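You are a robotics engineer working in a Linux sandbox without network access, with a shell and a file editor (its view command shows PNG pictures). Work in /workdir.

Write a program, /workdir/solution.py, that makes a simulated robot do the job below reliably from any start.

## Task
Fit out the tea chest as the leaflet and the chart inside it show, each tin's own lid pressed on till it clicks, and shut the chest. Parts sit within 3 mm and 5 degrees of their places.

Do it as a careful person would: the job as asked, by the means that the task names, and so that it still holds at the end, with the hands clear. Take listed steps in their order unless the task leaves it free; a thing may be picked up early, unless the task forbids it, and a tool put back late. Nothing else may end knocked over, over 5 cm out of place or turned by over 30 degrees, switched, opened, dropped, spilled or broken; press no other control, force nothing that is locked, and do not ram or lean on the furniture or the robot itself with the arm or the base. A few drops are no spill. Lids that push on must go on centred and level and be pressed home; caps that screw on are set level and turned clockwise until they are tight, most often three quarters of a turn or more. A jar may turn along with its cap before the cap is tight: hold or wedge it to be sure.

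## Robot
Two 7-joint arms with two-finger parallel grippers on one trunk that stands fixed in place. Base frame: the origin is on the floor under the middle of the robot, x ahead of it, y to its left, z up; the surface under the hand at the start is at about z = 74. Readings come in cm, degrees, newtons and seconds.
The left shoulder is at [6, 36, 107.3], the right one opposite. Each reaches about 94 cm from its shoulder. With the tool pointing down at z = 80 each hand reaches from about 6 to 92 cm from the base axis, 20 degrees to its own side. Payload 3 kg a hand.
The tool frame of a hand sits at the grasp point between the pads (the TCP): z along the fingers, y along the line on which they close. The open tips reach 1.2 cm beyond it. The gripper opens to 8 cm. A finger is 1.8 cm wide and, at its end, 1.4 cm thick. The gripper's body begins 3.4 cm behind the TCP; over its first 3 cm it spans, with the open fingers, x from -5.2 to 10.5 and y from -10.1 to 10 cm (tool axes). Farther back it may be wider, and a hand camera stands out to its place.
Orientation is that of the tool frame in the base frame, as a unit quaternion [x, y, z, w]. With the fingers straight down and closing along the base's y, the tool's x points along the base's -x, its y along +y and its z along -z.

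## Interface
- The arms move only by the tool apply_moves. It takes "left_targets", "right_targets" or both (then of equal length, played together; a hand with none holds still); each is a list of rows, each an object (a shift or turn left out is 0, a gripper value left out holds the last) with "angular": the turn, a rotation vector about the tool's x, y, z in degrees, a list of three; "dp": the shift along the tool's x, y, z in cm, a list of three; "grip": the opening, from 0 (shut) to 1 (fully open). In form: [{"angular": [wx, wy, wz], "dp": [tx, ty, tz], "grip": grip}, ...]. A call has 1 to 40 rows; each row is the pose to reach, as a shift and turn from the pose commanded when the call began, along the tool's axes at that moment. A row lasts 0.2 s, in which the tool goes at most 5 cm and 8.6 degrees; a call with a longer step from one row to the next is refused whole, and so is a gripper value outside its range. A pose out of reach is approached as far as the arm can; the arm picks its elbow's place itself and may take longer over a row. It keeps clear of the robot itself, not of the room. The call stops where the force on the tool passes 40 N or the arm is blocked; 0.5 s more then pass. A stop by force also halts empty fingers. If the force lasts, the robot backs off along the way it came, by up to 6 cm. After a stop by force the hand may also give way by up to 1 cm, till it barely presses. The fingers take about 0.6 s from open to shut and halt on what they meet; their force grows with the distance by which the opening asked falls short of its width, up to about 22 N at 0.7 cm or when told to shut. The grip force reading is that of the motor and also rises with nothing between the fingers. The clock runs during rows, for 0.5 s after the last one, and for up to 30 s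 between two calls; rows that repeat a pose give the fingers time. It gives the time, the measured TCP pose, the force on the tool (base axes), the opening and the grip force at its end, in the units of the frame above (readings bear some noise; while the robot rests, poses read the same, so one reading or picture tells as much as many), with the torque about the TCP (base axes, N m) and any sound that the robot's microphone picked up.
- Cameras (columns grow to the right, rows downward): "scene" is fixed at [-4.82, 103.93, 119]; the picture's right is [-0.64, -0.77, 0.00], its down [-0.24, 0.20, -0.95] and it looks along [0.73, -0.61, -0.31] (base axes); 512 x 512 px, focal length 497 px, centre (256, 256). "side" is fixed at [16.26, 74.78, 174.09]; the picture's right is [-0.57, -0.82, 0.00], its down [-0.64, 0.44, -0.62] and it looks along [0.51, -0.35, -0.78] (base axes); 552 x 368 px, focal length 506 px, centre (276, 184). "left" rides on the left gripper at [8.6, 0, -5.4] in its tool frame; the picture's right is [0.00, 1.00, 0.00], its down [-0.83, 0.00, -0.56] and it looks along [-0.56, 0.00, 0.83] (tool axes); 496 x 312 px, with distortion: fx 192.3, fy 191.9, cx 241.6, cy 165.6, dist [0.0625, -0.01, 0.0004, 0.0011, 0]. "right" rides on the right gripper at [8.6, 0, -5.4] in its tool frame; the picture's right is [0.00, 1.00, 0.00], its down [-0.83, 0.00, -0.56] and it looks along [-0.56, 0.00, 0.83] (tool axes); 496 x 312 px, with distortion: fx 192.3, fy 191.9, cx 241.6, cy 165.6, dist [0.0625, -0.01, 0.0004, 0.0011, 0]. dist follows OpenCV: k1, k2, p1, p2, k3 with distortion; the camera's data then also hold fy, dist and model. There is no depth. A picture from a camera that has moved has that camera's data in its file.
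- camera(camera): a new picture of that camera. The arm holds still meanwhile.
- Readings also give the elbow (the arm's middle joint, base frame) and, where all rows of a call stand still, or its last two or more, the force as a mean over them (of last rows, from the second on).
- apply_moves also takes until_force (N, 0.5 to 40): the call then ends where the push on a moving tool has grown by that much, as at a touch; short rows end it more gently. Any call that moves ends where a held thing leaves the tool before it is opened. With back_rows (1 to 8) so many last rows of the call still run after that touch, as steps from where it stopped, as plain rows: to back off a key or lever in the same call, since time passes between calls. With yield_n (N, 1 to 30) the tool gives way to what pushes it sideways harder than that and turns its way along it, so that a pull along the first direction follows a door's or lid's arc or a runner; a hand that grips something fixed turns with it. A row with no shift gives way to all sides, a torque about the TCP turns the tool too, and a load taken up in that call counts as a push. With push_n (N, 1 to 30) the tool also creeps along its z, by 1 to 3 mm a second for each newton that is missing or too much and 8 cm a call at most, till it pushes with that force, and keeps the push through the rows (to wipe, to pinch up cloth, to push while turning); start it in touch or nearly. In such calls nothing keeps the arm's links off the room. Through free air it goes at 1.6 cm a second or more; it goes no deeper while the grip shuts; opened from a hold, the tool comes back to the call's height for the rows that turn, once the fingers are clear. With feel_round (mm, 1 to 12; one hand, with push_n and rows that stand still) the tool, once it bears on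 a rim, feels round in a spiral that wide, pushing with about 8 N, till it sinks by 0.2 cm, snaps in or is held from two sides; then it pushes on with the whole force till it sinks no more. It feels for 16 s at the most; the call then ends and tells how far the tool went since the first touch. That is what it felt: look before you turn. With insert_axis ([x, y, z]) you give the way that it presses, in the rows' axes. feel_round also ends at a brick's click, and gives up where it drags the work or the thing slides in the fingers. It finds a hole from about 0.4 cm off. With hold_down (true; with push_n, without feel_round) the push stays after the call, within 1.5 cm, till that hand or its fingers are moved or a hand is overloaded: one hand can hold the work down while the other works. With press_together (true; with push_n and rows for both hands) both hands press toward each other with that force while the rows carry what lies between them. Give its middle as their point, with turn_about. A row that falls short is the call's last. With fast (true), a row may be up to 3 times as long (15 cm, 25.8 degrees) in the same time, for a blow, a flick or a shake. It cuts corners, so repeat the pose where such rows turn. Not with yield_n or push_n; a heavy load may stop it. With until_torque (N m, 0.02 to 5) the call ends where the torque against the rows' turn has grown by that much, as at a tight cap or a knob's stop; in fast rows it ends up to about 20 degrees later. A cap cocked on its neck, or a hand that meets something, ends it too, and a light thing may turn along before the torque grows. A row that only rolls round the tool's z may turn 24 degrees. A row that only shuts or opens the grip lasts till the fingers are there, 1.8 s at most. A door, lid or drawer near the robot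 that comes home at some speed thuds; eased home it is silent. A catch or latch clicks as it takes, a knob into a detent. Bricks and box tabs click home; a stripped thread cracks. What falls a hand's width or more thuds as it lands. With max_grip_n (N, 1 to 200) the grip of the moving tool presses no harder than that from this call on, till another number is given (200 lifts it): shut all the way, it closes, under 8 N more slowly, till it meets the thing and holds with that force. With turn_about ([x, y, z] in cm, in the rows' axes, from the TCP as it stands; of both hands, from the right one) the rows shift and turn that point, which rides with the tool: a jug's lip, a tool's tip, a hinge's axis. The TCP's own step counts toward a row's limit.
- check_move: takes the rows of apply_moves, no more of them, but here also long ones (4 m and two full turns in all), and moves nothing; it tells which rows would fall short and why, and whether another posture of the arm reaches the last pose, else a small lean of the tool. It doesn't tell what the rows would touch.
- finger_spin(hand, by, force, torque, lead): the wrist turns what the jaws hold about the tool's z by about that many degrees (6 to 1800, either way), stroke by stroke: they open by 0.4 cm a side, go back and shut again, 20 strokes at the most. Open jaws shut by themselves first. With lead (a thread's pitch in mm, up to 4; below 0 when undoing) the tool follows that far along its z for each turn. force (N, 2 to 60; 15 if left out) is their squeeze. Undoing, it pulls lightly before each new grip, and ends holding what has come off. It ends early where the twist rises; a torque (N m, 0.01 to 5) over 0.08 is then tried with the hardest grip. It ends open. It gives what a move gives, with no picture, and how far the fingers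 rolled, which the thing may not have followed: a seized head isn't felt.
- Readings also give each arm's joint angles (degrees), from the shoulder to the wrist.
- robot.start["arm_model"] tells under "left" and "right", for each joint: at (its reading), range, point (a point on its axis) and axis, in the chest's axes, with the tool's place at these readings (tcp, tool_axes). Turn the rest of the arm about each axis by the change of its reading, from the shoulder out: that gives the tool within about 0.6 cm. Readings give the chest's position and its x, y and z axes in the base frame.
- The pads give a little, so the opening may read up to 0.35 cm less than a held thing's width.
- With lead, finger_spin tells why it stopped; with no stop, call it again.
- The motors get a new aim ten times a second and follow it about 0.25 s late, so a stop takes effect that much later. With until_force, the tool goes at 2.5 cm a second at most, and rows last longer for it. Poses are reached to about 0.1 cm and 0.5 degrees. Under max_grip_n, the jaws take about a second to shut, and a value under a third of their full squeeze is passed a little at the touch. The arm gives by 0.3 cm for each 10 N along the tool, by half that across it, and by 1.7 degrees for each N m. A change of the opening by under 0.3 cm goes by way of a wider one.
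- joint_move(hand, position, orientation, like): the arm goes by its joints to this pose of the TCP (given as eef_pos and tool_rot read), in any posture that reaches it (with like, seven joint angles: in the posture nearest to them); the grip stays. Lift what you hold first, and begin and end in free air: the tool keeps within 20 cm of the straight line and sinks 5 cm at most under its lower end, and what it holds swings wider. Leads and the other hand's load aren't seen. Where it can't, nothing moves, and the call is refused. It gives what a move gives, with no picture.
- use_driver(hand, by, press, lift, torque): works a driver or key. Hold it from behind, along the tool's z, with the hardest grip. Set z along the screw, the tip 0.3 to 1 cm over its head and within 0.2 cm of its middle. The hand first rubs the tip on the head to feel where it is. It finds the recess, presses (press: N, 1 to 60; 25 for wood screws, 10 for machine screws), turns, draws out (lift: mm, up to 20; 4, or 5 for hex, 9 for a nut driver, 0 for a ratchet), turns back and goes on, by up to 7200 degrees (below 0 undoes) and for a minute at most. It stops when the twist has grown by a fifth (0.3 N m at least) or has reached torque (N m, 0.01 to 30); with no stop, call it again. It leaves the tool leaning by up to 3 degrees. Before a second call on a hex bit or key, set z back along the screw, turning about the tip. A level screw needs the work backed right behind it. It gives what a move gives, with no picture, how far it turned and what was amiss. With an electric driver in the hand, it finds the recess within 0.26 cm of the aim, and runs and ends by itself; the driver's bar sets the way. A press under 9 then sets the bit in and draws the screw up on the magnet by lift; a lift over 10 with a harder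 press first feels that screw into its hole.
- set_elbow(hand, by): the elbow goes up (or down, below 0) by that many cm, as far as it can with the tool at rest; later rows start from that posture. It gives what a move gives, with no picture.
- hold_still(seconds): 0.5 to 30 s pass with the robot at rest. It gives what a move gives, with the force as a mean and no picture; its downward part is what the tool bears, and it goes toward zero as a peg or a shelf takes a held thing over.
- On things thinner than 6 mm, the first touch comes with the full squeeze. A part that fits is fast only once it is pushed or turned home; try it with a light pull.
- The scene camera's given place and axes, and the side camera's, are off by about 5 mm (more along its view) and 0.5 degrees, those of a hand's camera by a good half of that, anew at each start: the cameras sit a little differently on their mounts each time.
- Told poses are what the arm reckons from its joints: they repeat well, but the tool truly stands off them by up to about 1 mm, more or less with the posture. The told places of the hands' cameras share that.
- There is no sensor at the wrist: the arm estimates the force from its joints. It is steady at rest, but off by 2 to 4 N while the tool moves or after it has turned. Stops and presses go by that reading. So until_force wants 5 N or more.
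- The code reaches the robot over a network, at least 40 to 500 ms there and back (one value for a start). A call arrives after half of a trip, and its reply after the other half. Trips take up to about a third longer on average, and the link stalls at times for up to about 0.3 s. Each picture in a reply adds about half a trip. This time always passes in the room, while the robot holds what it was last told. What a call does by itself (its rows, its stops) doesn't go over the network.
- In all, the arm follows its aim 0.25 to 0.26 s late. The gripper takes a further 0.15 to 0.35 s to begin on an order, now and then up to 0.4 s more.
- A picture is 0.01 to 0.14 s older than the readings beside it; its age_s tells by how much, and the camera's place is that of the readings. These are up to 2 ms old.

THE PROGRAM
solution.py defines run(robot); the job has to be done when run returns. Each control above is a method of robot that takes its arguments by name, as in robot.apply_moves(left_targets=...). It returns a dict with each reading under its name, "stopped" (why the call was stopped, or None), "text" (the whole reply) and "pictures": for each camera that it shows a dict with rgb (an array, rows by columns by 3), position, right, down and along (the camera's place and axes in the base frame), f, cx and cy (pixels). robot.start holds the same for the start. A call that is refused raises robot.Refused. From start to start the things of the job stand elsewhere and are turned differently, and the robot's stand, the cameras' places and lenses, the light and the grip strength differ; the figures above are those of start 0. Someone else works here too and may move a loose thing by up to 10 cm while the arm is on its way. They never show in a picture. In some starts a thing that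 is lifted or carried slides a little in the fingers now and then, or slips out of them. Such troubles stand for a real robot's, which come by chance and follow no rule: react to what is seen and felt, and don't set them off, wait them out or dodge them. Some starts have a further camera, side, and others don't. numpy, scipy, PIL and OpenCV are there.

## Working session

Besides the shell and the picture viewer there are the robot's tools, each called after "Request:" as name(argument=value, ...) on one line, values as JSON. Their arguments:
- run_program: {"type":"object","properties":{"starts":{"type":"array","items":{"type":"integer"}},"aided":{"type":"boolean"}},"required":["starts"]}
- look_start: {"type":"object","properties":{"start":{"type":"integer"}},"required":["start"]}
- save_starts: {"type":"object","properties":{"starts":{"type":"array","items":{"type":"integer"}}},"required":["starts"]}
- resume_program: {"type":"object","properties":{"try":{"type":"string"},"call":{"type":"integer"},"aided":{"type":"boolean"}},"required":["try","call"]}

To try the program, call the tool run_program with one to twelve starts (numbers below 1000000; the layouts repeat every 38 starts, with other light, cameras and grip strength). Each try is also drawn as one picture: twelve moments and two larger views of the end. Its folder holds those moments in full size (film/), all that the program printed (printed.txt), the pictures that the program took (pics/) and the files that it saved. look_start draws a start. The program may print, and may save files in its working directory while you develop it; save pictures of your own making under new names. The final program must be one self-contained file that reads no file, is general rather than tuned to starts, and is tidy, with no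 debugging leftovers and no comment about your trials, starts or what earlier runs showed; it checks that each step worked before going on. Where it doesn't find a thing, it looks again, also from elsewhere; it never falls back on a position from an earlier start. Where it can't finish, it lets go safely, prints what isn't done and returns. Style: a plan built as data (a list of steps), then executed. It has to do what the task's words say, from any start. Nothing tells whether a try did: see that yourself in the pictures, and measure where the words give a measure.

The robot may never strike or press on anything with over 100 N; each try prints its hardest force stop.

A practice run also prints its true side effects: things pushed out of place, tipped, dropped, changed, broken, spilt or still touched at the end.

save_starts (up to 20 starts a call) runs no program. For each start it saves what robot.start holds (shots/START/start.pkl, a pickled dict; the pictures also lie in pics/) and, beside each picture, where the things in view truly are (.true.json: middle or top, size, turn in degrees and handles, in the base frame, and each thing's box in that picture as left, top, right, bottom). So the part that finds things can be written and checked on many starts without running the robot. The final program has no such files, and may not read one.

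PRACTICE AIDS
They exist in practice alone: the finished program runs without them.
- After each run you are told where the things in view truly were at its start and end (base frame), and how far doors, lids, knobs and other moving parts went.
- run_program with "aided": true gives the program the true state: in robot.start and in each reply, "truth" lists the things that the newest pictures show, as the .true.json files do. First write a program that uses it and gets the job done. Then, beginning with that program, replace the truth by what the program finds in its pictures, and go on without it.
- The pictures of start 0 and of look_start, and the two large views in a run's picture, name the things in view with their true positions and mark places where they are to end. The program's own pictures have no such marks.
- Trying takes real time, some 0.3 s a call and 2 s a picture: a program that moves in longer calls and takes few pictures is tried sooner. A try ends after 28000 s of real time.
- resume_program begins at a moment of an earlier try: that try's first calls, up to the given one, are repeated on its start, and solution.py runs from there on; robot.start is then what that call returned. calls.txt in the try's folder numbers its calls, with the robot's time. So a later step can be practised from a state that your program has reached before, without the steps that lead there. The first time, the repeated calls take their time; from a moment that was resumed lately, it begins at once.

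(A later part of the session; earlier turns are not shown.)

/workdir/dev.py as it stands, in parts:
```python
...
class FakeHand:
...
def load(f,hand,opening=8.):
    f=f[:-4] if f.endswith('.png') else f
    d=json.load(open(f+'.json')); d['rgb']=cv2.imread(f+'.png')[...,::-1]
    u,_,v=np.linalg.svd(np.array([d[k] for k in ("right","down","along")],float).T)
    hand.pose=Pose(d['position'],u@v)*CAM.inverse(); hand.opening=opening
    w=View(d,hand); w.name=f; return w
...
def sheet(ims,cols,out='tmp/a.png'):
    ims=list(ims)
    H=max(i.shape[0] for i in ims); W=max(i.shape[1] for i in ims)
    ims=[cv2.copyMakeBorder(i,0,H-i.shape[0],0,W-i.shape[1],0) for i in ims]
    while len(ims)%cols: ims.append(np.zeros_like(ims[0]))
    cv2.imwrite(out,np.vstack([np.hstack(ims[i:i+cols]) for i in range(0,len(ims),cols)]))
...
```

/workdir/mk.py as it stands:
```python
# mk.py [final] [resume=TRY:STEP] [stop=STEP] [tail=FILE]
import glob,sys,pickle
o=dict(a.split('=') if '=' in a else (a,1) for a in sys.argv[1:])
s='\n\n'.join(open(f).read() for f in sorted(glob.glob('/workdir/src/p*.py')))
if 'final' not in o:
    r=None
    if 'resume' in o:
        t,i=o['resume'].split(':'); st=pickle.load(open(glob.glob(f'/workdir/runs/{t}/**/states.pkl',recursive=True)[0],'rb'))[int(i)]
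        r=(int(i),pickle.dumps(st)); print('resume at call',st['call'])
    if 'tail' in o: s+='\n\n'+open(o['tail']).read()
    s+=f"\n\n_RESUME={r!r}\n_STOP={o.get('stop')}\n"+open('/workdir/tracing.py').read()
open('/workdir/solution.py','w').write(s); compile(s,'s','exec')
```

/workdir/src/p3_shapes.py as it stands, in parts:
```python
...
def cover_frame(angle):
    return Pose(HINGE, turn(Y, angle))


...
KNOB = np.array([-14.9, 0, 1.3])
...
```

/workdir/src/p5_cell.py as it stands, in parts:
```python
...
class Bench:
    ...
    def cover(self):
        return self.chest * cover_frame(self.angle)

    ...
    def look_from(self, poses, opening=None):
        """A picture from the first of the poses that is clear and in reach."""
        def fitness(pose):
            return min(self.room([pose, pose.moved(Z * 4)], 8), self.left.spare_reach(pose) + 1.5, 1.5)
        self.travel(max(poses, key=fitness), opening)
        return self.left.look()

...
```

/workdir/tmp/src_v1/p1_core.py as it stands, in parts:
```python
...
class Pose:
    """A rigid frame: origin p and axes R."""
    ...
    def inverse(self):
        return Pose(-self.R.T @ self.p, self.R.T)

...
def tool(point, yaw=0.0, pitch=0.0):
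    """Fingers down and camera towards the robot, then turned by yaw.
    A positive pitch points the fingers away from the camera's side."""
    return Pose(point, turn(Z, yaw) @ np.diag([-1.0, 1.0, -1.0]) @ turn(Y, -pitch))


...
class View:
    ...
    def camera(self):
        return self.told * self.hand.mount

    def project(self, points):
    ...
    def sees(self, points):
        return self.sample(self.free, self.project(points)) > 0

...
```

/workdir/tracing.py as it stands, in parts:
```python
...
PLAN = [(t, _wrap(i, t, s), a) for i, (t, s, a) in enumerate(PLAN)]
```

```bash
cd /workdir; sed -n '/=== step 2 /,/=== step 4 /p' runs/014_start0/log.txt | grep -vE "look|check_load|take_div" | cut -c1-200; sed -n '/=== step 7 /,/=== step 8 /p;/=== step 15 /,/=== step 16 /p' runs/014_start0/log.txt | grep -vE "^ *[0-9]+ . look|check_load" | cut -c1-200
```

```text
=== step 2 after call 41: fit the long divider
 52 l travel<fit_divider n11  p[72.6, 29.0, 83.5] c[-0.97, 1.78, 9.56] h-77 F[0.0, -1.1, -0.5] w0.57   
 53 r fit_divider n14  p[60.5, 18.4, 84.8] c[-15.17, -5.81, 10.91] h28 F[-2.1, 2.1, 0.8] w0.0 : [27.61, -17.1, 123.01]  
      fit#14 check_chest<watch_divider<fit_divider [54] d[0.05, -0.15, 0.0] r[0.0, 0.0, 0.0] -> [74.04, 27.34, 73.94] 13.1 s0.75 n82 
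      fit#15 watch_divider<fit_divider [55] d[0.0, 0.0, 0.0] r[0.0, 0.0, 0.0] -> [74.04, 27.34, 73.94] 13.1 s0.86 n124 mount [0.06, -0.06, -0.25] [-0.03, -0.04, 0.4]
   in hand [-0.05, -0.07, -0.16] [-0.0, 0.1, 0.2] 0.84 127
 56 l fit_divider n2  p[73.8, 29.1, 83.5] c[0.13, 1.74, 9.54] h-76 F[-1.1, -0.4, -0.1] w0.57   
 57 l settle<fit_divider n1  p[73.6, 29.1, 83.4] c[0.02, 1.81, 9.42] h-77 F[-0.6, -1.0, -0.7] w0.57   
 58 l settle<fit_divider n1  p[73.8, 29.1, 83.4] c[0.11, 1.74, 9.51] h-77 F[-0.9, -0.8, -0.9] w0.57   
 59 l settle<fit_divider n1  p[73.7, 29.1, 83.4] c[0.08, 1.79, 9.49] h-76 F[-0.3, -0.6, -1.4] w0.57   
 60 l fit_divider n22 {'until_force': 14} p[73.6, 29.2, 81.6] c[0.01, 1.87, 7.61] h-77 F[-0.9, -0.2, -0.6] w0.57   
      fit#17 check_chest<watch_divider<fit_divider [61] d[-0.01, -0.01, 0.0] r[0.0, 0.0, 0.0] -> [74.03, 27.33, 73.94] 13.2 s0.68 n58 
      fit#18 watch_divider<fit_divider [62] d[0.0, 0.0, 0.0] r[0.0, 0.0, 0.0] -> [74.03, 27.33, 73.94] 13.2 s0.80 n122 mount [0.03, -0.06, -0.28] [-0.03, -0.01, 0.39]
   in hand [-0.0, -0.02, 0.11] [-0.2, -0.2, -0.2] 0.87 157
 63 l fit_divider n17 {'until_force': 18} p[73.6, 29.1, 78.4] c[0.04, 1.84, 4.48] h-77 F[-0.7, -0.3, 1.9] w0.57  stopped in row 17 (left hand): F 
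 64 l grip<let_go<fit_divider n1  p[73.6, 29.1, 78.4] c[0.04, 1.85, 4.49] h-77 F[0.4, -1.0, 1.2] w2.16   
 65 l fit_divider n5  p[71.7, 28.8, 83.4] c[-1.96, 1.92, 9.44] h-77 F[1.5, 0.5, 0.7] w2.16   
 66 r fit_divider n14  p[39.9, -18.0, 105.0] c[-43.51, -36.35, 31.09] h-0 F[-1.5, 1.1, 0.0] w0.0 : [-1.29, -37.82, 139.11]  
    cpu 0.9
=== step 3 after call 66: fit the second short divider
 77 l travel<fit_divider n17  p[69.7, 32.7, 83.8] c[-3.02, 6.25, 9.82] h13 F[3.3, 3.5, 2.3] w0.57   
 78 r fit_divider n15  p[69.7, 15.1, 84.8] c[-7.01, -10.88, 10.87] h78 F[-0.2, -0.1, 0.3] w8.0 : [33.3, -21.09, 117.31]  
      fit#22 check_chest<watch_divider<fit_divider [79] d[-0.1, 0.18, 0.0] r[0.0, 0.0, 0.1] -> [73.89, 27.48, 73.94] 13.2 s0.65 n120 
      fit#23 watch_divider<fit_divider [80] d[0.0, 0.0, 0.0] r[0.0, 0.0, 0.0] -> [73.89, 27.48, 73.94] 13.2 s0.76 n185 mount [0.21, -0.09, -0.34] [-0.13, -0.01, 0.25]
   in hand [0.28, -0.08, -0.09] [0.1, 0.3, -0.2] 0.84 108
 81 l fit_divider n4  p[70.6, 33.1, 83.4] c[-1.87, 6.21, 9.5] h13 F[1.5, 2.4, 2.0] w0.57   
 82 l settle<fit_divider n1  p[70.6, 33.2, 83.5] c[-1.86, 6.3, 9.56] h13 F[2.2, 2.8, 2.1] w0.57   
 83 l fit_divider n30 {'until_force': 14} p[70.7, 33.2, 81.7] c[-1.84, 6.26, 7.73] h13 F[-0.7, -0.7, 0.0] w0.57   
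      fit#25 check_chest<watch_divider<fit_divider [84] d[0.01, 0.0, 0.0] r[0.0, 0.0, -0.1] -> [73.9, 27.48, 73.94] 13.1 s0.60 n84 
      fit#26 watch_divider<fit_divider [85] d[0.0, 0.0, 0.0] r[0.0, 0.0, 0.0] -> [73.9, 27.48, 73.94] 13.1 s0.78 n189 mount [0.25, -0.08, -0.32] [-0.11, -0.12, 0.28]
   in hand [-0.01, 0.04, -0.06] [0.1, -0.9, -0.1] 0.73 96
 86 l fit_divider n17 {'until_force': 18} p[70.8, 33.2, 78.4] c[-1.76, 6.23, 4.46] h13 F[-1.5, -0.4, -0.1] w0.57  stopped in row 17 (left hand): F 
 87 l grip<let_go<fit_divider n1  p[70.7, 33.2, 78.4] c[-1.82, 6.3, 4.43] h13 F[1.4, 0.1, 0.2] w2.16   
 88 l fit_divider n5  p[68.8, 32.7, 83.3] c[-3.81, 6.24, 9.39] h13 F[1.4, 0.0, -0.7] w2.16   
 89 r fit_divider n15  p[40.0, -18.0, 105.0] c[-43.37, -36.6, 31.04] h-0 F[-1.6, 2.0, 0.0] w8.0 : [-1.49, -37.42, 139.1]  
    cpu 1.0
=== step 4 after call 89: fit the third short divider
=== step 7 after call 147: fill cell 1 of the back row
148 l travel<look_from<find_label n15  p[73.5, 49.2, 84.4] c[4.5, 21.29, 10.46] h-40 F[-1.4, -3.7, -1.7] w8.0   
      fit#45 stand<spot<find_label [149] d[-0.17, -0.01, 0.0] r[0.0, 0.0, 0.0] -> [73.08, 49.29, 74.84] 0.0 s0.74 n72 
      fit#46 stand<spot<find_label [149] d[-0.0, 0.0, 0.0] r[0.0, 0.0, 0.0] -> [73.07, 49.29, 74.84] 0.0 s0.77 n75 
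   label -12.46648183146084
150 l travel<look_from<find_label n9  p[73.1, 49.2, 84.5] c[4.12, 21.41, 10.57] h28 F[0.7, -0.6, -1.1] w8.0   
      fit#47 stand<spot<find_label [151] d[0.01, 0.13, -0.01] r[0.0, 0.0, 0.0] -> [73.12, 49.42, 74.83] -12.5 s0.77 n75 
      fit#48 stand<spot<find_label [151] d[-0.0, -0.01, 0.0] r[0.0, 0.0, 0.0] -> [73.11, 49.41, 74.84] -12.5 s0.78 n76 
   label -13.638894246083964
   grip -25.0 8.0 1.9957462540824253 0.5220886149641757
152 l travel<look_from<take_round n9  p[73.1, 49.4, 84.4] c[4.2, 21.56, 10.41] h-39 F[-2.0, -2.4, -0.8] w6.6   
      fit#49 stand<spot<take_round [153] d[0.04, -0.12, -0.04] r[0.0, 0.0, 0.0] -> [73.12, 49.28, 74.8] -13.1 s0.84 n82 
      fit#50 stand<spot<take_round [153] d[-0.06, 0.01, 0.0] r[0.0, 0.0, 0.0] -> [73.06, 49.3, 74.84] -13.1 s0.80 n78 
154 l pick<take_round<fit_item n2  p[73.0, 49.3, 82.9] c[4.12, 21.47, 8.97] h-38 F[-1.0, -2.3, -1.0] w6.6   
155 l pick<take_round<fit_item n5 {'until_force': 7} p[73.0, 49.3, 80.8] c[4.1, 21.46, 6.89] h-38 F[0.2, -0.9, -1.0] w6.6   
156 l settle<pick<take_round n1  p[73.0, 49.3, 80.7] c[4.09, 21.47, 6.8] h-38 F[0.5, -0.3, -1.1] w6.6   
157 l settle<pick<take_round n1  p[73.1, 49.3, 80.8] c[4.18, 21.48, 6.86] h-38 F[0.5, 0.1, -0.3] w6.6   
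158 l settle<pick<take_round n1  p[73.0, 49.3, 80.8] c[4.12, 21.47, 6.86] h-38 F[0.2, -0.9, 0.0] w6.6   
159 l grip<pick<take_round n1  p[73.1, 49.3, 80.8] c[4.12, 21.43, 6.91] h-38 F[-0.8, -1.4, 0.0] w4.85   
160 l pick<take_round<fit_item n3  p[73.1, 49.3, 82.8] c[4.14, 21.44, 8.89] h-38 F[-0.5, -0.4, -2.0] w4.85   
161 l travel<fit_item n6  p[71.9, 36.7, 88.6] c[0.09, 9.43, 14.68] h-12 F[1.1, 0.2, -1.8] w4.85   
      fit#51 check_chest<fit_item [162] d[0.03, 0.02, 0.0] r[0.0, 0.0, -0.2] -> [73.96, 27.49, 73.94] 13.0 s0.46 n90 
   in hand [-0.02, -0.08, 0.04] [1.1, 1.8, -0.2] 0.6 48
163 l fit_item n5  p[74.9, 37.2, 85.9] c[3.07, 9.31, 11.96] h-11 F[0.8, -0.6, -2.4] w4.85   
164 l settle<fit_item n1  p[74.9, 37.3, 86.0] c[3.1, 9.37, 12.05] h-12 F[-0.8, -0.4, 0.2] w4.85   
165 l settle<fit_item n1  p[74.9, 37.3, 86.0] c[3.07, 9.33, 12.09] h-12 F[-0.7, 0.2, 0.3] w4.85   
166 l settle<fit_item n1  p[74.9, 37.4, 86.0] c[3.14, 9.42, 12.03] h-12 F[-0.6, 0.9, -0.7] w4.85   
167 l fit_item n10 {'until_force': 7} p[74.9, 37.3, 81.2] c[3.16, 9.38, 7.31] h-11 F[0.6, -1.0, -0.1] w4.85   
168 l settle<fit_item n1  p[74.9, 37.3, 81.4] c[3.15, 9.38, 7.41] h-12 F[0.6, -0.7, -0.8] w4.85   
169 l fit_item n7 {'until_force': 5} p[75.0, 37.3, 81.0] c[3.18, 9.33, 7.07] h-12 F[0.5, 0.3, 0.7] w4.85  stopped in row 7 (left hand): F 
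170 l grip<let_go<withdraw n1  p[75.0, 37.3, 81.0] c[3.17, 9.32, 7.07] h-12 F[0.1, -0.2, 0.2] w5.75   
171 l withdraw<fit_item n7  p[72.9, 36.9, 85.5] c[1.1, 9.36, 11.55] h-12 F[0.7, 0.2, -1.5] w5.75   
      fit#53 check_chest<fit_item [172] d[-0.03, -0.02, 0.0] r[0.0, 0.0, -0.1] -> [73.94, 27.47, 73.94] 12.9 s0.52 n102 
      fit#54 fit_item [172] d[0.08, 0.05, 0.02] r[0.0, 0.0, 0.0] -> [74.95, 37.29, 74.96] 12.9 s0.70 n40 
      fit#55 fit_item [172] d[0.09, 0.05, 0.0] r[0.0, 0.0, 0.0] -> [74.96, 37.29, 74.94] 12.9 s0.67 n38 
    cpu 1.1
=== step 8 after call 172: fill cell 2 of the back row
=== step 15 after call 324: press the green lid on
   grip 40.0 12.000000000000028 1.2158654300628116 0.500321920158536
325 l travel<look_from<take_round n8  p[71.0, -3.6, 80.1] c[-9.95, -29.56, 6.15] h-10 F[1.2, 0.6, 1.2] w6.88   
      fit#129 stand<spot<take_round [326] d[-0.26, -0.17, -0.01] r[0.0, 0.0, 0.0] -> [70.61, -3.43, 74.83] -50.0 s0.98 n59 
      fit#130 stand<spot<take_round [326] d[-0.01, -0.01, 0.0] r[0.0, 0.0, 0.0] -> [70.6, -3.43, 74.84] -50.0 s0.98 n59 
327 l pick<take_round<fit_lid n2  p[70.6, -3.4, 78.6] c[-10.22, -29.34, 4.71] h-10 F[1.5, -0.3, 0.9] w6.88   
328 l pick<take_round<fit_lid n5 {'until_force': 7} p[70.6, -3.4, 76.5] c[-10.22, -29.26, 2.56] h-10 F[-0.8, 1.5, 2.2] w6.88   
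329 l settle<pick<take_round n1  p[70.6, -3.4, 76.5] c[-10.27, -29.24, 2.55] h-10 F[-1.0, -0.2, 1.4] w6.88   
330 l settle<pick<take_round n1  p[70.6, -3.5, 76.5] c[-10.27, -29.4, 2.59] h-10 F[-1.1, 1.7, 0.8] w6.88   
331 l settle<pick<take_round n1  p[70.6, -3.4, 76.5] c[-10.22, -29.3, 2.56] h-10 F[-1.1, -0.2, 0.4] w6.88   
332 l grip<pick<take_round n1  p[70.6, -3.4, 76.5] c[-10.27, -29.31, 2.52] h-10 F[-0.9, 0.0, 0.4] w5.13   
333 l pick<take_round<fit_lid n3  p[70.6, -3.4, 78.4] c[-10.3, -29.3, 4.49] h-10 F[-1.1, 1.0, -0.8] w5.13   
334 l travel<fit_lid n13  p[72.4, 36.8, 87.5] c[0.7, 9.4, 13.54] h53 F[-0.4, 2.1, 1.5] w5.13   
      fit#131 check_chest<fit_lid [335] d[-0.04, 0.04, 0.0] r[0.0, 0.0, -0.2] -> [73.86, 27.48, 73.94] 13.0 s0.85 n70 
   in hand [-0.02, 0.02, -0.01] [-0.2, -0.7, 0.0] 0.79 30
      fit#133 fit_lid [335] d[0.06, 0.02, 0.0] r[0.0, 0.0, 0.0] -> [74.93, 37.34, 74.94] 13.0 s0.93 n43 
336 l fit_lid n5  p[74.9, 37.3, 83.3] c[3.21, 9.31, 9.37] h53 F[-0.2, 3.0, 1.2] w5.13   
338 l fit_lid n14 {'until_force': 6} p[74.9, 37.3, 81.7] c[3.26, 9.33, 7.77] h53 F[-0.1, 1.6, 0.8] w5.13  stopped in row 14 (left hand): F ['heard: snap']
340 l fit_lid n8 {'until_force': 25} p[75.1, 37.3, 81.5] c[3.41, 9.3, 7.56] h53 F[-0.3, -0.3, 15.5] w5.13   
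   height -0.04888237068732337
341 l grip<let_go<withdraw n1  p[75.1, 37.3, 81.5] c[3.4, 9.31, 7.56] h53 F[-0.7, 0.3, 1.5] w6.03   
342 l withdraw<fit_lid n7  p[73.0, 37.0, 85.1] c[1.28, 9.43, 11.12] h53 F[0.7, -2.0, -0.6] w6.03   
      fit#134 fit_lid [343] d[0.12, -0.07, 0.21] r[0.0, -0.9, -0.0] -> [75.05, 37.29, 80.15] 13.0 s0.72 n43 
    cpu 0.6
=== step 16 after call 343: press the red lid on
```

View /workdir/runs/014_start0/film.png

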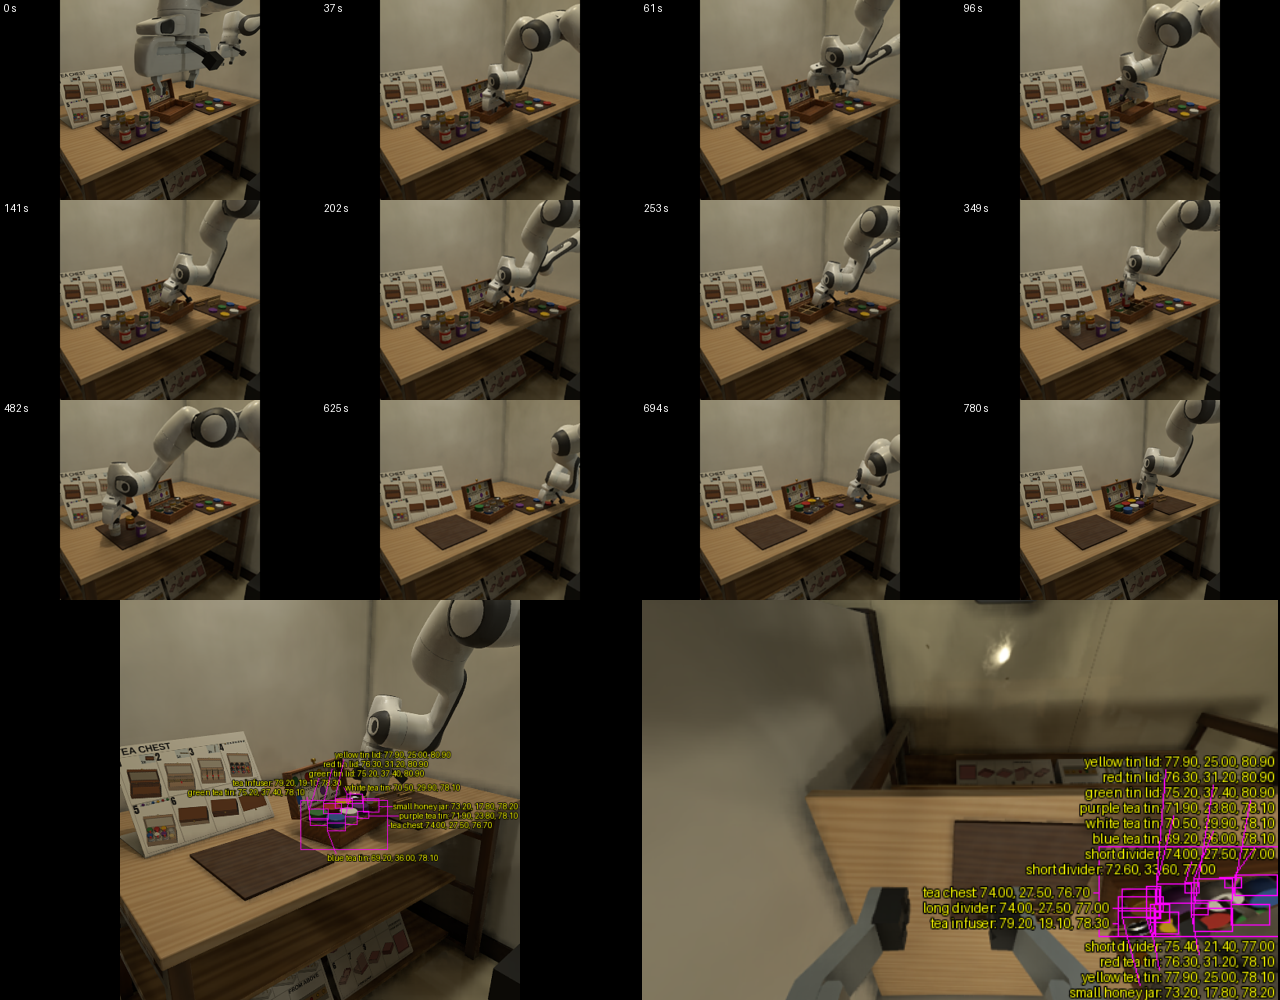

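```bash
cd /workdir; ls -l --time-style=full-iso runs/014_start0/{solution.py,film.png,log.txt} solution.py | cut -c30-; ls -l --time-style=full-iso runs/014_start0/pics | sed -n '2p;12p;$p' | cut -c30-; ls runs/014_start0/pics/*.png | wc -l; sed -n '/=== step 7 /,$p' runs/014_start0/log.txt | grep -E "===|label|   grip|in hand|check_chest|fit#[0-9]+ fit_|fit_(lid|item) n.*until_force': (5|6|25)|height" | cut -c1-170 | sed 's/r\[0.0, 0.0, /r[/; s/      fit#//'
```

```text
084 1970-01-01 00:00:00.000000000 +0000 runs/014_start0/film.png
353 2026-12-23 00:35:55.746824131 +0000 runs/014_start0/log.txt
756 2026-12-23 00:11:16.302151296 +0000 runs/014_start0/solution.py
756 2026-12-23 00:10:48.201576981 +0000 solution.py
69 1970-01-01 00:00:00.000000000 +0000 000_left.json
70 1970-01-01 00:00:00.000000000 +0000 006_left.json
28 1970-01-01 00:00:00.000000000 +0000 497_left.png
111
=== step 7 after call 147: fill cell 1 of the back row
148 l travel<look_from<find_label n15  p[73.5, 49.2, 84.4] c[4.5, 21.29, 10.46] h-40 F[-1.4, -3.7, -1.7] w8.0   
149 l look look_from<find_label<take_round
45 stand<spot<find_label [149] d[-0.17, -0.01, 0.0] r[0.0] -> [73.08, 49.29, 74.84] 0.0 s0.74 n72 
46 stand<spot<find_label [149] d[-0.0, 0.0, 0.0] r[0.0] -> [73.07, 49.29, 74.84] 0.0 s0.77 n75 
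   label -12.46648183146084
150 l travel<look_from<find_label n9  p[73.1, 49.2, 84.5] c[4.12, 21.41, 10.57] h28 F[0.7, -0.6, -1.1] w8.0   
151 l look look_from<find_label<take_round
47 stand<spot<find_label [151] d[0.01, 0.13, -0.01] r[0.0] -> [73.12, 49.42, 74.83] -12.5 s0.77 n75 
48 stand<spot<find_label [151] d[-0.0, -0.01, 0.0] r[0.0] -> [73.11, 49.41, 74.84] -12.5 s0.78 n76 
   label -13.638894246083964
   grip -25.0 8.0 1.9957462540824253 0.5220886149641757
51 check_chest<fit_item [162] d[0.03, 0.02, 0.0] r[-0.2] -> [73.96, 27.49, 73.94] 13.0 s0.46 n90 
   in hand [-0.02, -0.08, 0.04] [1.1, 1.8, -0.2] 0.6 48
169 l fit_item n7 {'until_force': 5} p[75.0, 37.3, 81.0] c[3.18, 9.33, 7.07] h-12 F[0.5, 0.3, 0.7] w4.85  stopped in row 7 (left hand): F 
53 check_chest<fit_item [172] d[-0.03, -0.02, 0.0] r[-0.1] -> [73.94, 27.47, 73.94] 12.9 s0.52 n102 
54 fit_item [172] d[0.08, 0.05, 0.02] r[0.0] -> [74.95, 37.29, 74.96] 12.9 s0.70 n40 
55 fit_item [172] d[0.09, 0.05, 0.0] r[0.0] -> [74.96, 37.29, 74.94] 12.9 s0.67 n38 
=== step 8 after call 172: fill cell 2 of the back row
173 l travel<look_from<find_label n8  p[63.5, 66.3, 84.6] c[-1.48, 40.2, 10.65] h-40 F[0.3, -0.5, -1.4] w8.0   
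174 l look look_from<find_label<take_round
56 stand<spot<find_label [174] d[0.01, -0.14, -0.05] r[0.0] -> [63.56, 66.21, 74.79] 0.0 s0.83 n81 
57 stand<spot<find_label [174] d[-0.04, 0.02, 0.0] r[0.0] -> [63.51, 66.23, 74.84] 0.0 s0.86 n84 
   label 3.082154454406009
175 l travel<look_from<find_label n11  p[63.6, 66.2, 84.6] c[-1.46, 40.12, 10.64] h43 F[1.6, 2.6, 1.7] w8.0   
176 l look look_from<find_label<take_round
58 stand<spot<find_label [176] d[-0.03, 0.08, 0.03] r[0.0] -> [63.48, 66.31, 74.87] 3.1 s0.85 n82 
59 stand<spot<find_label [176] d[0.02, 0.03, 0.0] r[0.0] -> [63.49, 66.34, 74.84] 3.1 s0.86 n83 
   label 2.2807018898966476
   grip 40.0 12.000000000000028 1.709069144628713 0.48076861711381014
62 check_chest<fit_item [185] d[0.01, 0.02, 0.0] r[0.2] -> [73.94, 27.49, 73.94] 13.1 s0.64 n103 
   in hand [-0.03, 0.01, -0.04] [0.1, -0.2, -0.0] 0.7 55
191 l fit_item n7 {'until_force': 5} p[76.2, 31.2, 80.9] c[3.08, 3.09, 6.99] h53 F[-1.1, -2.4, 1.8] w4.85  stopped in row 5 (left hand): F 
64 check_chest<fit_item [194] d[-0.01, -0.01, 0.0] r[0.1] -> [73.93, 27.48, 73.94] 13.1 s0.82 n93 
65 fit_item [194] d[-0.08, -0.0, 0.04] r[0.0] -> [76.17, 31.19, 74.98] 13.1 s0.61 n35 
66 fit_item [194] d[-0.04, 0.02, 0.0] r[0.0] -> [76.2, 31.22, 74.94] 13.1 s0.60 n34 
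=== step 9 after call 194: fill cell 3 of the back row
195 l travel<look_from<find_label n19  p[81.8, 58.2, 84.4] c[14.64, 28.13, 10.5] h-40 F[-0.5, -4.0, -0.7] w7.96   
196 l look look_from<find_label<take_round
67 stand<spot<find_label [196] d[0.09, -0.03, 0.01] r[0.0] -> [81.81, 58.23, 74.85] 0.0 s0.78 n76 
68 stand<spot<find_label [196] d[0.02, -0.01, 0.0] r[0.0] -> [81.82, 58.22, 74.84] 0.0 s0.79 n77 
   label 17.397782730739948
197 l travel<look_from<find_label n13  p[81.9, 58.4, 84.5] c[14.74, 28.26, 10.57] h58 F[-0.4, -0.2, 0.5] w7.96   
198 l look look_from<find_label<take_round
69 stand<spot<find_label [198] d[-0.04, 0.06, 0.03] r[0.0] -> [81.77, 58.26, 74.87] 17.4 s0.94 n91 
70 stand<spot<find_label [198] d[0.03, 0.01, 0.0] r[0.0] -> [81.79, 58.29, 74.84] 17.4 s0.93 n90 
   label 15.387082929845008
   grip -40.0 12.000000000000028 0.683014708260532 0.45821478766347923
73 check_chest<fit_item [206] d[-0.0, -0.05, 0.0] r[0.0] -> [73.94, 27.43, 73.94] 13.1 s0.61 n94 
   in hand [0.12, -0.05, 0.02] [-0.1, 0.1, 0.0] 0.8 65
215 l fit_item n6 {'until_force': 5} p[77.8, 25.1, 81.0] c[3.23, -3.12, 7.02] h-27 F[0.4, -0.2, 0.2] w4.85  stopped in row 6 (left hand): F 
75 check_chest<fit_item [218] d[-0.04, 0.02, 0.0] r[-0.0] -> [73.89, 27.44, 73.94] 13.1 s0.79 n91 
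76 fit_item [218] d[0.05, -0.02, 0.08] r[0.0] -> [77.66, 25.11, 75.02] 13.1 s0.69 n40 
77 fit_item [218] d[0.12, -0.07, 0.0] r[0.0] -> [77.74, 25.09, 74.94] 13.1 s0.66 n38 
=== step 10 after call 218: fill cell 4 of the back row
   grip -40.0 12.000000000000028 1.4649406682056423 0.39470289010751225
80 check_chest<fit_item [229] d[0.04, -0.02, 0.0] r[0.1] -> [73.93, 27.43, 73.94] 13.3 s0.70 n82 
   in hand [0.21, -0.04, -0.09] [0.3, -1.5, -0.0] 0.81 47
233 l fit_item n6 {'until_force': 5} p[79.3, 19.0, 81.0] c[3.3, -9.46, 7.11] h-27 F[-0.7, -1.0, 1.3] w4.9  stopped in row 5 (left hand): F 
82 check_chest<fit_item [236] d[-0.01, 0.0, 0.0] r[-0.1] -> [73.92, 27.43, 73.94] 13.1 s0.77 n59 
83 fit_item [236] d[-0.01, -0.08, 0.03] r[0.0] -> [79.06, 18.99, 74.97] 13.1 s0.71 n44 
84 fit_item [236] d[0.02, -0.09, 0.0] r[0.0] -> [79.09, 18.99, 74.94] 13.1 s0.71 n44 
=== step 11 after call 236: fill cell 1 of the front row
237 l travel<look_from<find_label n9  p[64.1, 49.2, 84.4] c[-4.58, 23.43, 10.51] h-40 F[-1.2, -1.0, -0.1] w8.0   
238 l look look_from<find_label<take_round
85 stand<spot<find_label [238] d[-0.06, -0.12, 0.03] r[0.0] -> [64.05, 48.99, 74.87] 0.0 s0.78 n76 
86 stand<spot<find_label [238] d[0.01, -0.01, 0.0] r[0.0] -> [64.06, 48.98, 74.84] 0.0 s0.75 n73 
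   label -14.116344752103657
239 l travel<look_from<find_label n9  p[64.1, 48.9, 84.5] c[-4.71, 23.19, 10.6] h26 F[1.3, 0.5, 1.1] w8.0   
240 l look look_from<find_label<take_round
87 stand<spot<find_label [240] d[-0.06, 0.12, 0.03] r[0.0] -> [64.03, 49.11, 74.87] -14.1 s0.84 n82 
88 stand<spot<find_label [240] d[0.02, 0.01, 0.0] r[0.0] -> [64.05, 49.12, 74.84] -14.1 s0.83 n81 
   label -11.530250596434257
   grip -34.99999999999999 8.0 2.4272004186096754 0.6757626324795041
91 check_chest<fit_item [248] d[0.03, -0.01, 0.0] r[-0.0] -> [73.95, 27.43, 73.94] 13.1 s0.66 n124 
   in hand [0.07, -0.08, -0.05] [0.7, -0.4, -0.1] 0.69 55
252 l fit_item n6 {'until_force': 5} p[68.9, 35.8, 81.0] c[-2.98, 9.34, 7.01] h-22 F[-0.2, 1.1, 0.4] w4.85  stopped in row 5 (left hand): F 
93 check_chest<fit_item [255] d[0.01, 0.0, 0.0] r[0.0] -> [73.96, 27.43, 73.94] 13.1 s0.66 n129 
94 fit_item [255] d[0.15, 0.02, -0.06] r[0.0] -> [68.97, 35.83, 74.88] 13.1 s0.91 n52 
95 fit_item [255] d[0.1, 0.03, 0.0] r[0.0] -> [68.92, 35.84, 74.94] 13.1 s0.84 n48 
=== step 12 after call 255: fill cell 2 of the front row
256 l travel<look_from<find_label n8  p[72.6, 66.7, 84.7] c[7.54, 38.55, 10.76] h-40 F[-1.1, -1.1, -0.8] w7.96   
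257 l look look_from<find_label<take_round
96 stand<spot<find_label [257] d[-0.06, -0.1, 0.03] r[0.0] -> [72.51, 66.52, 74.87] 0.0 s0.96 n94 
97 stand<spot<find_label [257] d[0.01, -0.01, 0.0] r[0.0] -> [72.52, 66.51, 74.84] 0.0 s0.97 n95 
   label 2.0562718436846126
258 l travel<look_from<find_label n11  p[72.5, 66.4, 84.4] c[7.46, 38.3, 10.47] h42 F[1.2, 2.4, 1.6] w7.96   
259 l look look_from<find_label<take_round
98 stand<spot<find_label [259] d[-0.06, 0.06, 0.03] r[0.0] -> [72.46, 66.57, 74.87] 2.1 s0.90 n88 
99 stand<spot<find_label [259] d[0.02, 0.02, 0.0] r[0.0] -> [72.48, 66.58, 74.84] 2.1 s0.92 n90 
   label 2.113126009376515
   grip 40.0 8.0 1.9898991084708677 0.5602868869629529
102 check_chest<fit_item [268] d[-0.03, 0.0, 0.0] r[0.1] -> [73.93, 27.42, 73.94] 13.2 s0.77 n108 
   in hand [0.05, -0.01, 0.04] [-0.2, -0.0, 0.0] 0.85 67
272 l fit_item n6 {'until_force': 5} p[70.2, 29.7, 80.9] c[-3.15, 3.09, 6.94] h53 F[1.2, 0.6, 0.3] w4.85  stopped in row 5 (left hand): F 
104 check_chest<fit_item [275] d[0.02, 0.04, 0.0] r[-0.1] -> [73.94, 27.47, 73.94] 13.2 s0.78 n94 
105 fit_item [275] d[-0.11, -0.03, 0.08] r[0.0] -> [70.12, 29.72, 75.02] 13.2 s0.82 n47 
106 fit_item [275] d[-0.04, -0.01, 0.0] r[0.0] -> [70.18, 29.76, 74.94] 13.2 s0.81 n46 
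=== step 13 after call 275: fill cell 3 of the front row
276 l travel<look_from<find_label n12  p[64.0, 57.7, 84.6] c[-2.75, 31.72, 10.64] h-40 F[-1.4, -4.8, -1.3] w7.96   
277 l look look_from<find_label<take_round
107 stand<spot<find_label [277] d[-0.06, -0.19, -0.01] r[0.0] -> [63.82, 57.58, 74.83] 0.0 s0.90 n88 
108 stand<spot<find_label [277] d[-0.01, 0.0, 0.0] r[0.0] -> [63.81, 57.59, 74.84] 0.0 s0.88 n86 
   label 15.548669098734536
278 l travel<look_from<find_label n12  p[63.8, 57.6, 84.5] c[-3.03, 31.67, 10.57] h56 F[-0.1, 0.0, -0.2] w7.96   
279 l look look_from<find_label<take_round
109 stand<spot<find_label [279] d[-0.03, 0.12, 0.05] r[0.0] -> [63.75, 57.69, 74.89] 15.5 s0.87 n84 
110 stand<spot<find_label [279] d[0.03, 0.02, 0.0] r[0.0] -> [63.77, 57.73, 74.84] 15.5 s0.89 n86 
   label 16.43454083002996
   grip -50.00000000000001 8.0 3.2648441861214987 0.5421084178892102
113 check_chest<fit_item [289] d[-0.02, 0.0, 0.0] r[-0.1] -> [73.92, 27.47, 73.94] 13.1 s0.74 n93 
   in hand [0.13, -0.05, 0.03] [-0.2, -0.5, 0.0] 0.91 74
296 l fit_item n6 {'until_force': 5} p[71.7, 23.8, 81.0] c[-2.97, -3.12, 7.02] h-37 F[-0.7, -0.3, 0.5] w4.85  stopped in row 4 (left hand): F 
115 check_chest<fit_item [299] d[-0.02, -0.02, 0.0] r[-0.1] -> [73.91, 27.44, 73.94] 13.0 s0.63 n70 
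116 fit_item [299] d[0.17, -0.05, -0.05] r[0.0] -> [71.77, 23.71, 74.89] 13.0 s0.72 n42 
117 fit_item [299] d[0.14, -0.02, 0.0] r[0.0] -> [71.73, 23.73, 74.94] 13.0 s0.72 n42 
=== step 14 after call 299: fill cell 4 of the front row
300 l travel<look_from<find_label n9  p[72.7, 57.8, 84.8] c[5.66, 29.83, 10.84] h-40 F[-1.5, -0.3, -1.7] w7.96   
301 l look look_from<find_label<take_round
118 stand<spot<find_label [301] d[0.03, -0.04, 0.03] r[0.0] -> [72.75, 57.95, 74.87] 0.0 s0.83 n78 
119 stand<spot<find_label [301] d[0.02, -0.01, 0.0] r[0.0] -> [72.77, 57.94, 74.84] 0.0 s0.81 n76 
   label 1.8864777085891546
302 l travel<look_from<find_label n11  p[72.7, 58.2, 84.8] c[5.75, 30.19, 10.81] h42 F[1.1, 2.4, 0.1] w7.96   
303 l look look_from<find_label<take_round
120 stand<spot<find_label [303] d[-0.02, 0.03, -0.01] r[0.0] -> [72.75, 57.97, 74.83] 1.9 s0.80 n75 
121 stand<spot<find_label [303] d[-0.01, -0.01, 0.0] r[0.0] -> [72.74, 57.96, 74.84] 1.9 s0.80 n75 
   label 2.216363575371588
   grip -45.00000000000001 8.0 9.940036410676582 0.5092816991865163
124 check_chest<fit_item [312] d[0.02, -0.03, 0.0] r[0.2] -> [73.93, 27.42, 73.94] 13.2 s0.82 n82 
   in hand [0.11, -0.09, 0.18] [0.8, -0.0, -0.1] 0.77 57
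321 l fit_item n6 {'until_force': 5} p[73.2, 17.7, 81.2] c[-2.97, -9.31, 7.25] h-32 F[0.8, -0.6, 1.2] w4.49  stopped in row 5 (left hand): F 
126 check_chest<fit_item [324] d[-0.02, 0.03, 0.0] r[-0.0] -> [73.91, 27.45, 73.94] 13.2 s0.65 n60 
127 fit_item [324] d[0.08, -0.04, -0.04] r[0.0] -> [73.09, 17.66, 74.9] 13.2 s0.85 n47 
128 fit_item [324] d[0.04, -0.02, 0.0] r[0.0] -> [73.05, 17.67, 74.94] 13.2 s0.87 n48 
=== step 15 after call 324: press the green lid on
   grip 40.0 12.000000000000028 1.2158654300628116 0.500321920158536
131 check_chest<fit_lid [335] d[-0.04, 0.04, 0.0] r[-0.2] -> [73.86, 27.48, 73.94] 13.0 s0.85 n70 
   in hand [-0.02, 0.02, -0.01] [-0.2, -0.7, 0.0] 0.79 30
133 fit_lid [335] d[0.06, 0.02, 0.0] r[0.0] -> [74.93, 37.34, 74.94] 13.0 s0.93 n43 
338 l fit_lid n14 {'until_force': 6} p[74.9, 37.3, 81.7] c[3.26, 9.33, 7.77] h53 F[-0.1, 1.6, 0.8] w5.13  stopped in row 14 (left hand): F ['heard: snap']
340 l fit_lid n8 {'until_force': 25} p[75.1, 37.3, 81.5] c[3.41, 9.3, 7.56] h53 F[-0.3, -0.3, 15.5] w5.13   
   height -0.04888237068732337
134 fit_lid [343] d[0.12, -0.07, 0.21] r[0.0, -0.9, -0.0] -> [75.05, 37.29, 80.15] 13.0 s0.72 n43 
=== step 16 after call 343: press the red lid on
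   grip 45.00000000000001 15.999999999999972 1.1278766793089887 0.5002994183864948
137 check_chest<fit_lid [354] d[0.03, -0.0, 0.0] r[-0.1] -> [73.89, 27.48, 73.94] 12.9 s0.88 n86 
   in hand [0.0, 0.01, -0.04] [-0.0, -2.0, 0.0] 0.84 32
139 fit_lid [354] d[0.0, -0.01, 0.0] r[0.0] -> [76.19, 31.2, 74.94] 12.9 s0.81 n46 
357 l fit_lid n14 {'until_force': 6} p[76.2, 31.2, 81.7] c[3.07, 3.14, 7.76] h58 F[-0.7, -1.4, -0.6] w5.08  stopped in row 14 (left hand): F ['heard: snap']
359 l fit_lid n9 {'until_force': 25} p[76.2, 31.2, 81.5] c[3.09, 3.07, 7.56] h58 F[-3.1, 2.6, 17.9] w5.11   
   height 0.007040224124708061
140 fit_lid [362] d[-0.0, -0.06, 0.2] r[0.6, -0.9, 0.0] -> [76.2, 31.14, 80.14] 12.9 s0.80 n48 
=== step 17 after call 362: press the yellow lid on
   grip -45.00000000000001 15.999999999999972 1.3116349165203245 0.40757169644938074
143 check_chest<fit_lid [372] d[-0.03, -0.05, 0.0] r[0.2] -> [73.88, 27.43, 73.94] 13.1 s0.86 n83 
   in hand [0.06, -0.01, 0.02] [-0.2, -1.3, 0.0] 0.82 31
145 fit_lid [372] d[-0.0, -0.03, 0.0] r[0.0] -> [77.73, 25.05, 74.94] 13.1 s0.65 n37 
377 l fit_lid n15 {'until_force': 6} p[77.8, 25.1, 81.8] c[3.28, -3.18, 7.83] h-32 F[-0.7, 1.2, 0.2] w5.13  stopped in row 15 (left hand): F ['heard: snap']
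379 l fit_lid n8 {'until_force': 25} p[77.9, 25.0, 81.5] c[3.35, -3.22, 7.58] h-32 F[-1.8, 0.0, 16.2] w5.13   
   height -0.08472870578462732
146 fit_lid [382] d[0.02, -0.08, 0.25] r[-0.4, -0.7, 0.0] -> [77.77, 24.97, 80.19] 13.1 s0.72 n44 
=== step 18 after call 382: press the blue lid on
   grip 45.00000000000001 12.000000000000028 1.7271517070247597 0.5003219201585507
149 check_chest<fit_lid [393] d[0.06, 0.05, 0.0] r[0.0] -> [73.93, 27.49, 73.94] 13.2 s0.76 n74 
   in hand [0.11, 0.03, -0.04] [-0.2, -2.0, 0.0] 0.61 23
151 fit_lid [393] d[-0.03, 0.09, 0.0] r[0.0] -> [68.84, 35.97, 74.94] 13.2 s0.73 n32 
398 l fit_lid n15 {'until_force': 6} p[69.0, 36.0, 81.8] c[-2.9, 9.43, 7.83] h58 F[0.6, -0.4, 0.8] w5.11  stopped in row 14 (left hand): F ['heard: snap']
400 l fit_lid n9 {'until_force': 25} p[69.0, 36.0, 81.5] c[-2.8, 9.45, 7.54] h58 F[-2.8, 2.6, 18.2] w5.11   
   height -0.016561929229681027
152 fit_lid [403] d[0.2, -0.06, 0.25] r[0.3, -0.5, 0.0] -> [69.05, 35.96, 80.19] 13.2 s0.84 n49 
=== step 19 after call 403: press the white lid on
   grip 45.00000000000001 12.000000000000028 3.9291517168851353 0.5003219201585556
155 check_chest<fit_lid [414] d[0.04, -0.04, 0.0] r[0.2] -> [73.97, 27.45, 73.94] 13.3 s0.73 n93 
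   in hand [0.17, 0.01, -0.22] [-0.0, -0.4, 0.0] 0.84 31
157 fit_lid [414] d[-0.01, 0.07, 0.0] r[0.0] -> [70.18, 29.81, 74.94] 13.3 s0.69 n33 
420 l fit_lid n14 {'until_force': 6} p[70.3, 29.9, 81.9] c[-3.0, 3.24, 7.92] h58 F[0.0, 0.8, 2.2] w5.13  stopped in row 11 (left hand): F ['heard: snap']
422 l fit_lid n10 {'until_force': 25} p[70.5, 29.9, 81.4] c[-2.83, 3.18, 7.46] h58 F[-3.1, -0.7, 15.7] w5.11   
   height 0.013769321176667404
158 fit_lid [425] d[0.08, -0.12, 0.05] r[0.2, 0.1, 0.0] -> [70.28, 29.7, 79.99] 13.3 s0.30 n18 
=== step 20 after call 425: press the purple lid on
   grip 45.00000000000001 12.000000000000028 0.5935184672916787 0.5003219201585605
161 check_chest<fit_lid [436] d[-0.04, 0.01, 0.0] r[-0.1] -> [73.93, 27.46, 73.94] 13.2 s0.81 n147 
   in hand [-0.01, 0.01, -0.01] [-0.3, -2.1, 0.1] 0.76 29
163 fit_lid [436] d[-0.04, 0.08, 0.0] r[0.0] -> [71.7, 23.81, 74.94] 13.2 s0.72 n33 
439 l fit_lid n14 {'until_force': 6} p[71.8, 23.8, 81.8] c[-2.94, -3.07, 7.82] h59 F[0.0, 0.6, 1.4] w5.08  stopped in row 13 (left hand): F ['heard: snap']
441 l fit_lid n9 {'until_force': 25} p[71.8, 23.8, 81.5] c[-2.91, -3.1, 7.55] h58 F[-2.4, 0.7, 18.1] w5.11   
   height -0.02674281041811355
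164 fit_lid [444] d[0.15, -0.07, 0.21] r[0.8, -0.6, -0.0] -> [71.86, 23.78, 80.15] 13.2 s0.78 n45 
```

```bash
cd /workdir; cat > t8.py <<'E'
from dev import *
import pickle
st=pickle.load(open('runs/014_start0/states.pkl','rb'))[1]
P=lambda p: Pose(p[0],np.array(p[1]))
h=FakeHand(); h.mount=P(st['lm']); chest=P(st['chest']); cover=chest*cover_frame(103.6)
V=[load(f,h) for f in sorted(glob.glob('runs/014_start0/pics/*left.png'))[1:]]
K=cover(KNOB); ims=[]
for v in V:
    p=v.project(K); d=np.linalg.norm(v.camera.p-K)
    if 12<p[0]<484 and 12<p[1]<300 and v.sees(K[None])[0] and d<50:
        print(v.name[-8:],p.round(),round(d),chest.inverse()(v.camera.p).round())
        x=cv2.getRectSubPix(v.rgb[...,::-1].copy(),(50,50),tuple(map(float,p))); x=cv2.resize(x,None,fx=8,fy=8,interpolation=cv2.INTER_CUBIC).clip(0,255).astype('uint8')
        for q in v.project(cover(np.array([KNOB,(-13.85,0,0.05),(-13.85,0,3.22)]))): cv2.circle(x,tuple(((q-p+25)*8-.5).round().astype(int).tolist()),2,(0,255,0),-1)
        ims.append(cv2.rotate(x,cv2.ROTATE_180))
sheet(ims[:12],4)
E
python t8.py
```

```text
Traceback (most recent call last):
  File "/workdir/t8.py", line 15, in <module>
    sheet(ims[:12],4)
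    ~~~~~^^^^^^^^^^^^
  File "/workdir/dev.py", line 36, in sheet
    H=max(i.shape[0] for i in ims); W=max(i.shape[1] for i in ims)
ValueError: max() iterable argument is empty
```

View /workdir/tmp/a.png

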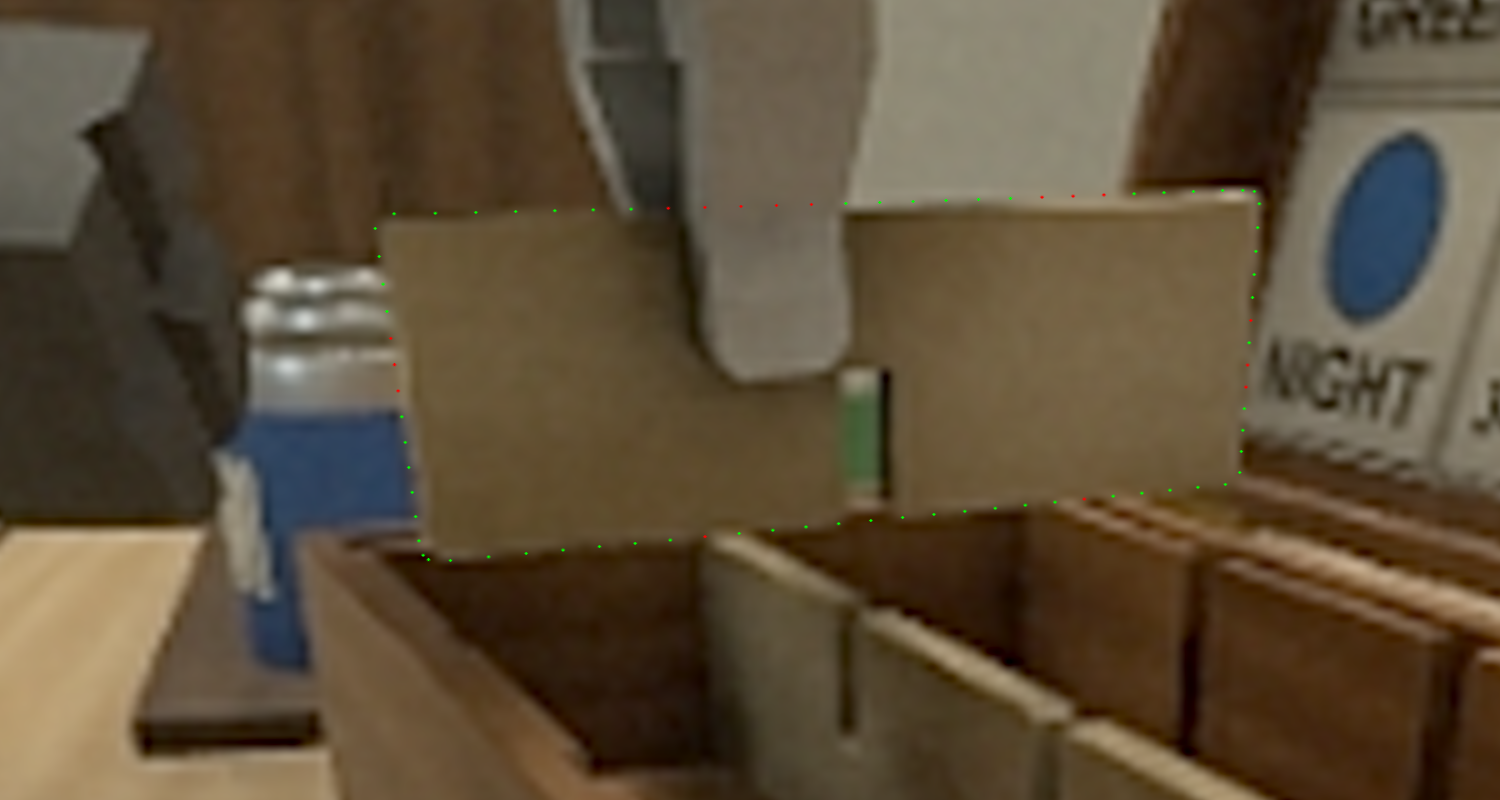

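```bash
cd /workdir; cat > tmp/tail1.py <<'E'
def experiment(self, name, place, watch):
    for p, yaw, pitch in (((6,0,23),0,25),((8,0,24),0,15),((4,0,19),0,45),((6,3,24),-45,25),((6,-3,24),45,30),((9,3,25),-75,10)):
        self.look_from([self.chest * tool(p, yaw, pitch)], 8)
PLAN[3] = ("x", experiment, PLAN[3][2]); del PLAN[4:]
E
python mk.py resume=010_start0:3 tail=tmp/tail1.py
```

```text
resume at call 63
```

Request:
resume_program(try="010_start0", call=63)

```text
start 0: the program ran to its end; ended at 133 s after 12 calls; force stops 0; side effects: none; picture: runs/015_start0/film.png
truly, at the start (base frame, cm): tea chest middle [74.0, 27.5, 76.7], turned -77.0 degrees; long divider middle [87.5, -3.9, 76.9], turned -92.0 degrees; short divider middle [82.8, 3.8, 76.9], turned -92.0 degrees; short divider middle [82.3, -11.2, 76.9], turned -92.0 degrees; short divider middle [77.5, -3.6, 76.9], turned -92.0 degrees; green tea tin middle [73.1, 49.5, 78.0], turned -102.0 degrees; red tea tin middle [63.6, 66.4, 78.0], turned -88.0 degrees; yellow tea tin middle [81.9, 58.3, 78.0], turned -74.0 degrees; blue tea tin middle [64.1, 49.2, 78.0], turned -102.0 degrees; white tea tin middle [72.6, 66.6, 78.0], turned -88.0 degrees; purple tea tin middle [63.9, 57.8, 78.0], turned -74.0 degrees; tea infuser middle [81.6, 66.9, 78.2], turned -178.0 degrees; small honey jar middle [72.9, 58.0, 78.1], turned -88.0 degrees; green tin lid middle [70.8, -3.3, 75.6], turned 178.0 degrees; red tin lid middle [61.9, -12.2, 75.6], turned 178.0 degrees; yellow tin lid middle [62.6, 6.2, 75.6], turned 178.0 degrees
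truly, at the end (base frame, cm): tea chest middle [74.0, 27.5, 76.7], turned -77.0 degrees; long divider middle [74.0, 27.5, 77.0], turned -77.0 degrees; short divider middle [71.8, 4.2, 76.9], turned -93.0 degrees; short divider middle [71.2, -10.8, 76.9], turned -92.0 degrees; short divider middle [66.5, -3.1, 76.9], turned -92.0 degrees; green tea tin middle [73.1, 49.5, 78.0], turned -102.0 degrees; red tea tin middle [63.6, 66.4, 78.0], turned -88.0 degrees; yellow tea tin middle [81.9, 58.3, 78.0], turned -74.0 degrees; blue tea tin middle [64.1, 49.2, 78.0], turned -102.0 degrees; white tea tin middle [72.6, 66.6, 78.0], turned -88.0 degrees; purple tea tin middle [63.9, 57.8, 78.0], turned -74.0 degrees; tea infuser middle [81.6, 66.9, 78.2], turned -178.0 degrees; small honey jar middle [72.9, 58.0, 78.1], turned -88.0 degrees; green tin lid middle [59.8, -2.9, 75.6], turned 178.0 degrees; red tin lid middle [51.0, -12.2, 75.6], turned -180.0 degrees; yellow tin lid middle [51.6, 6.7, 75.6], turned 178.0 degrees
The tea chest is fitted out and shut.
```

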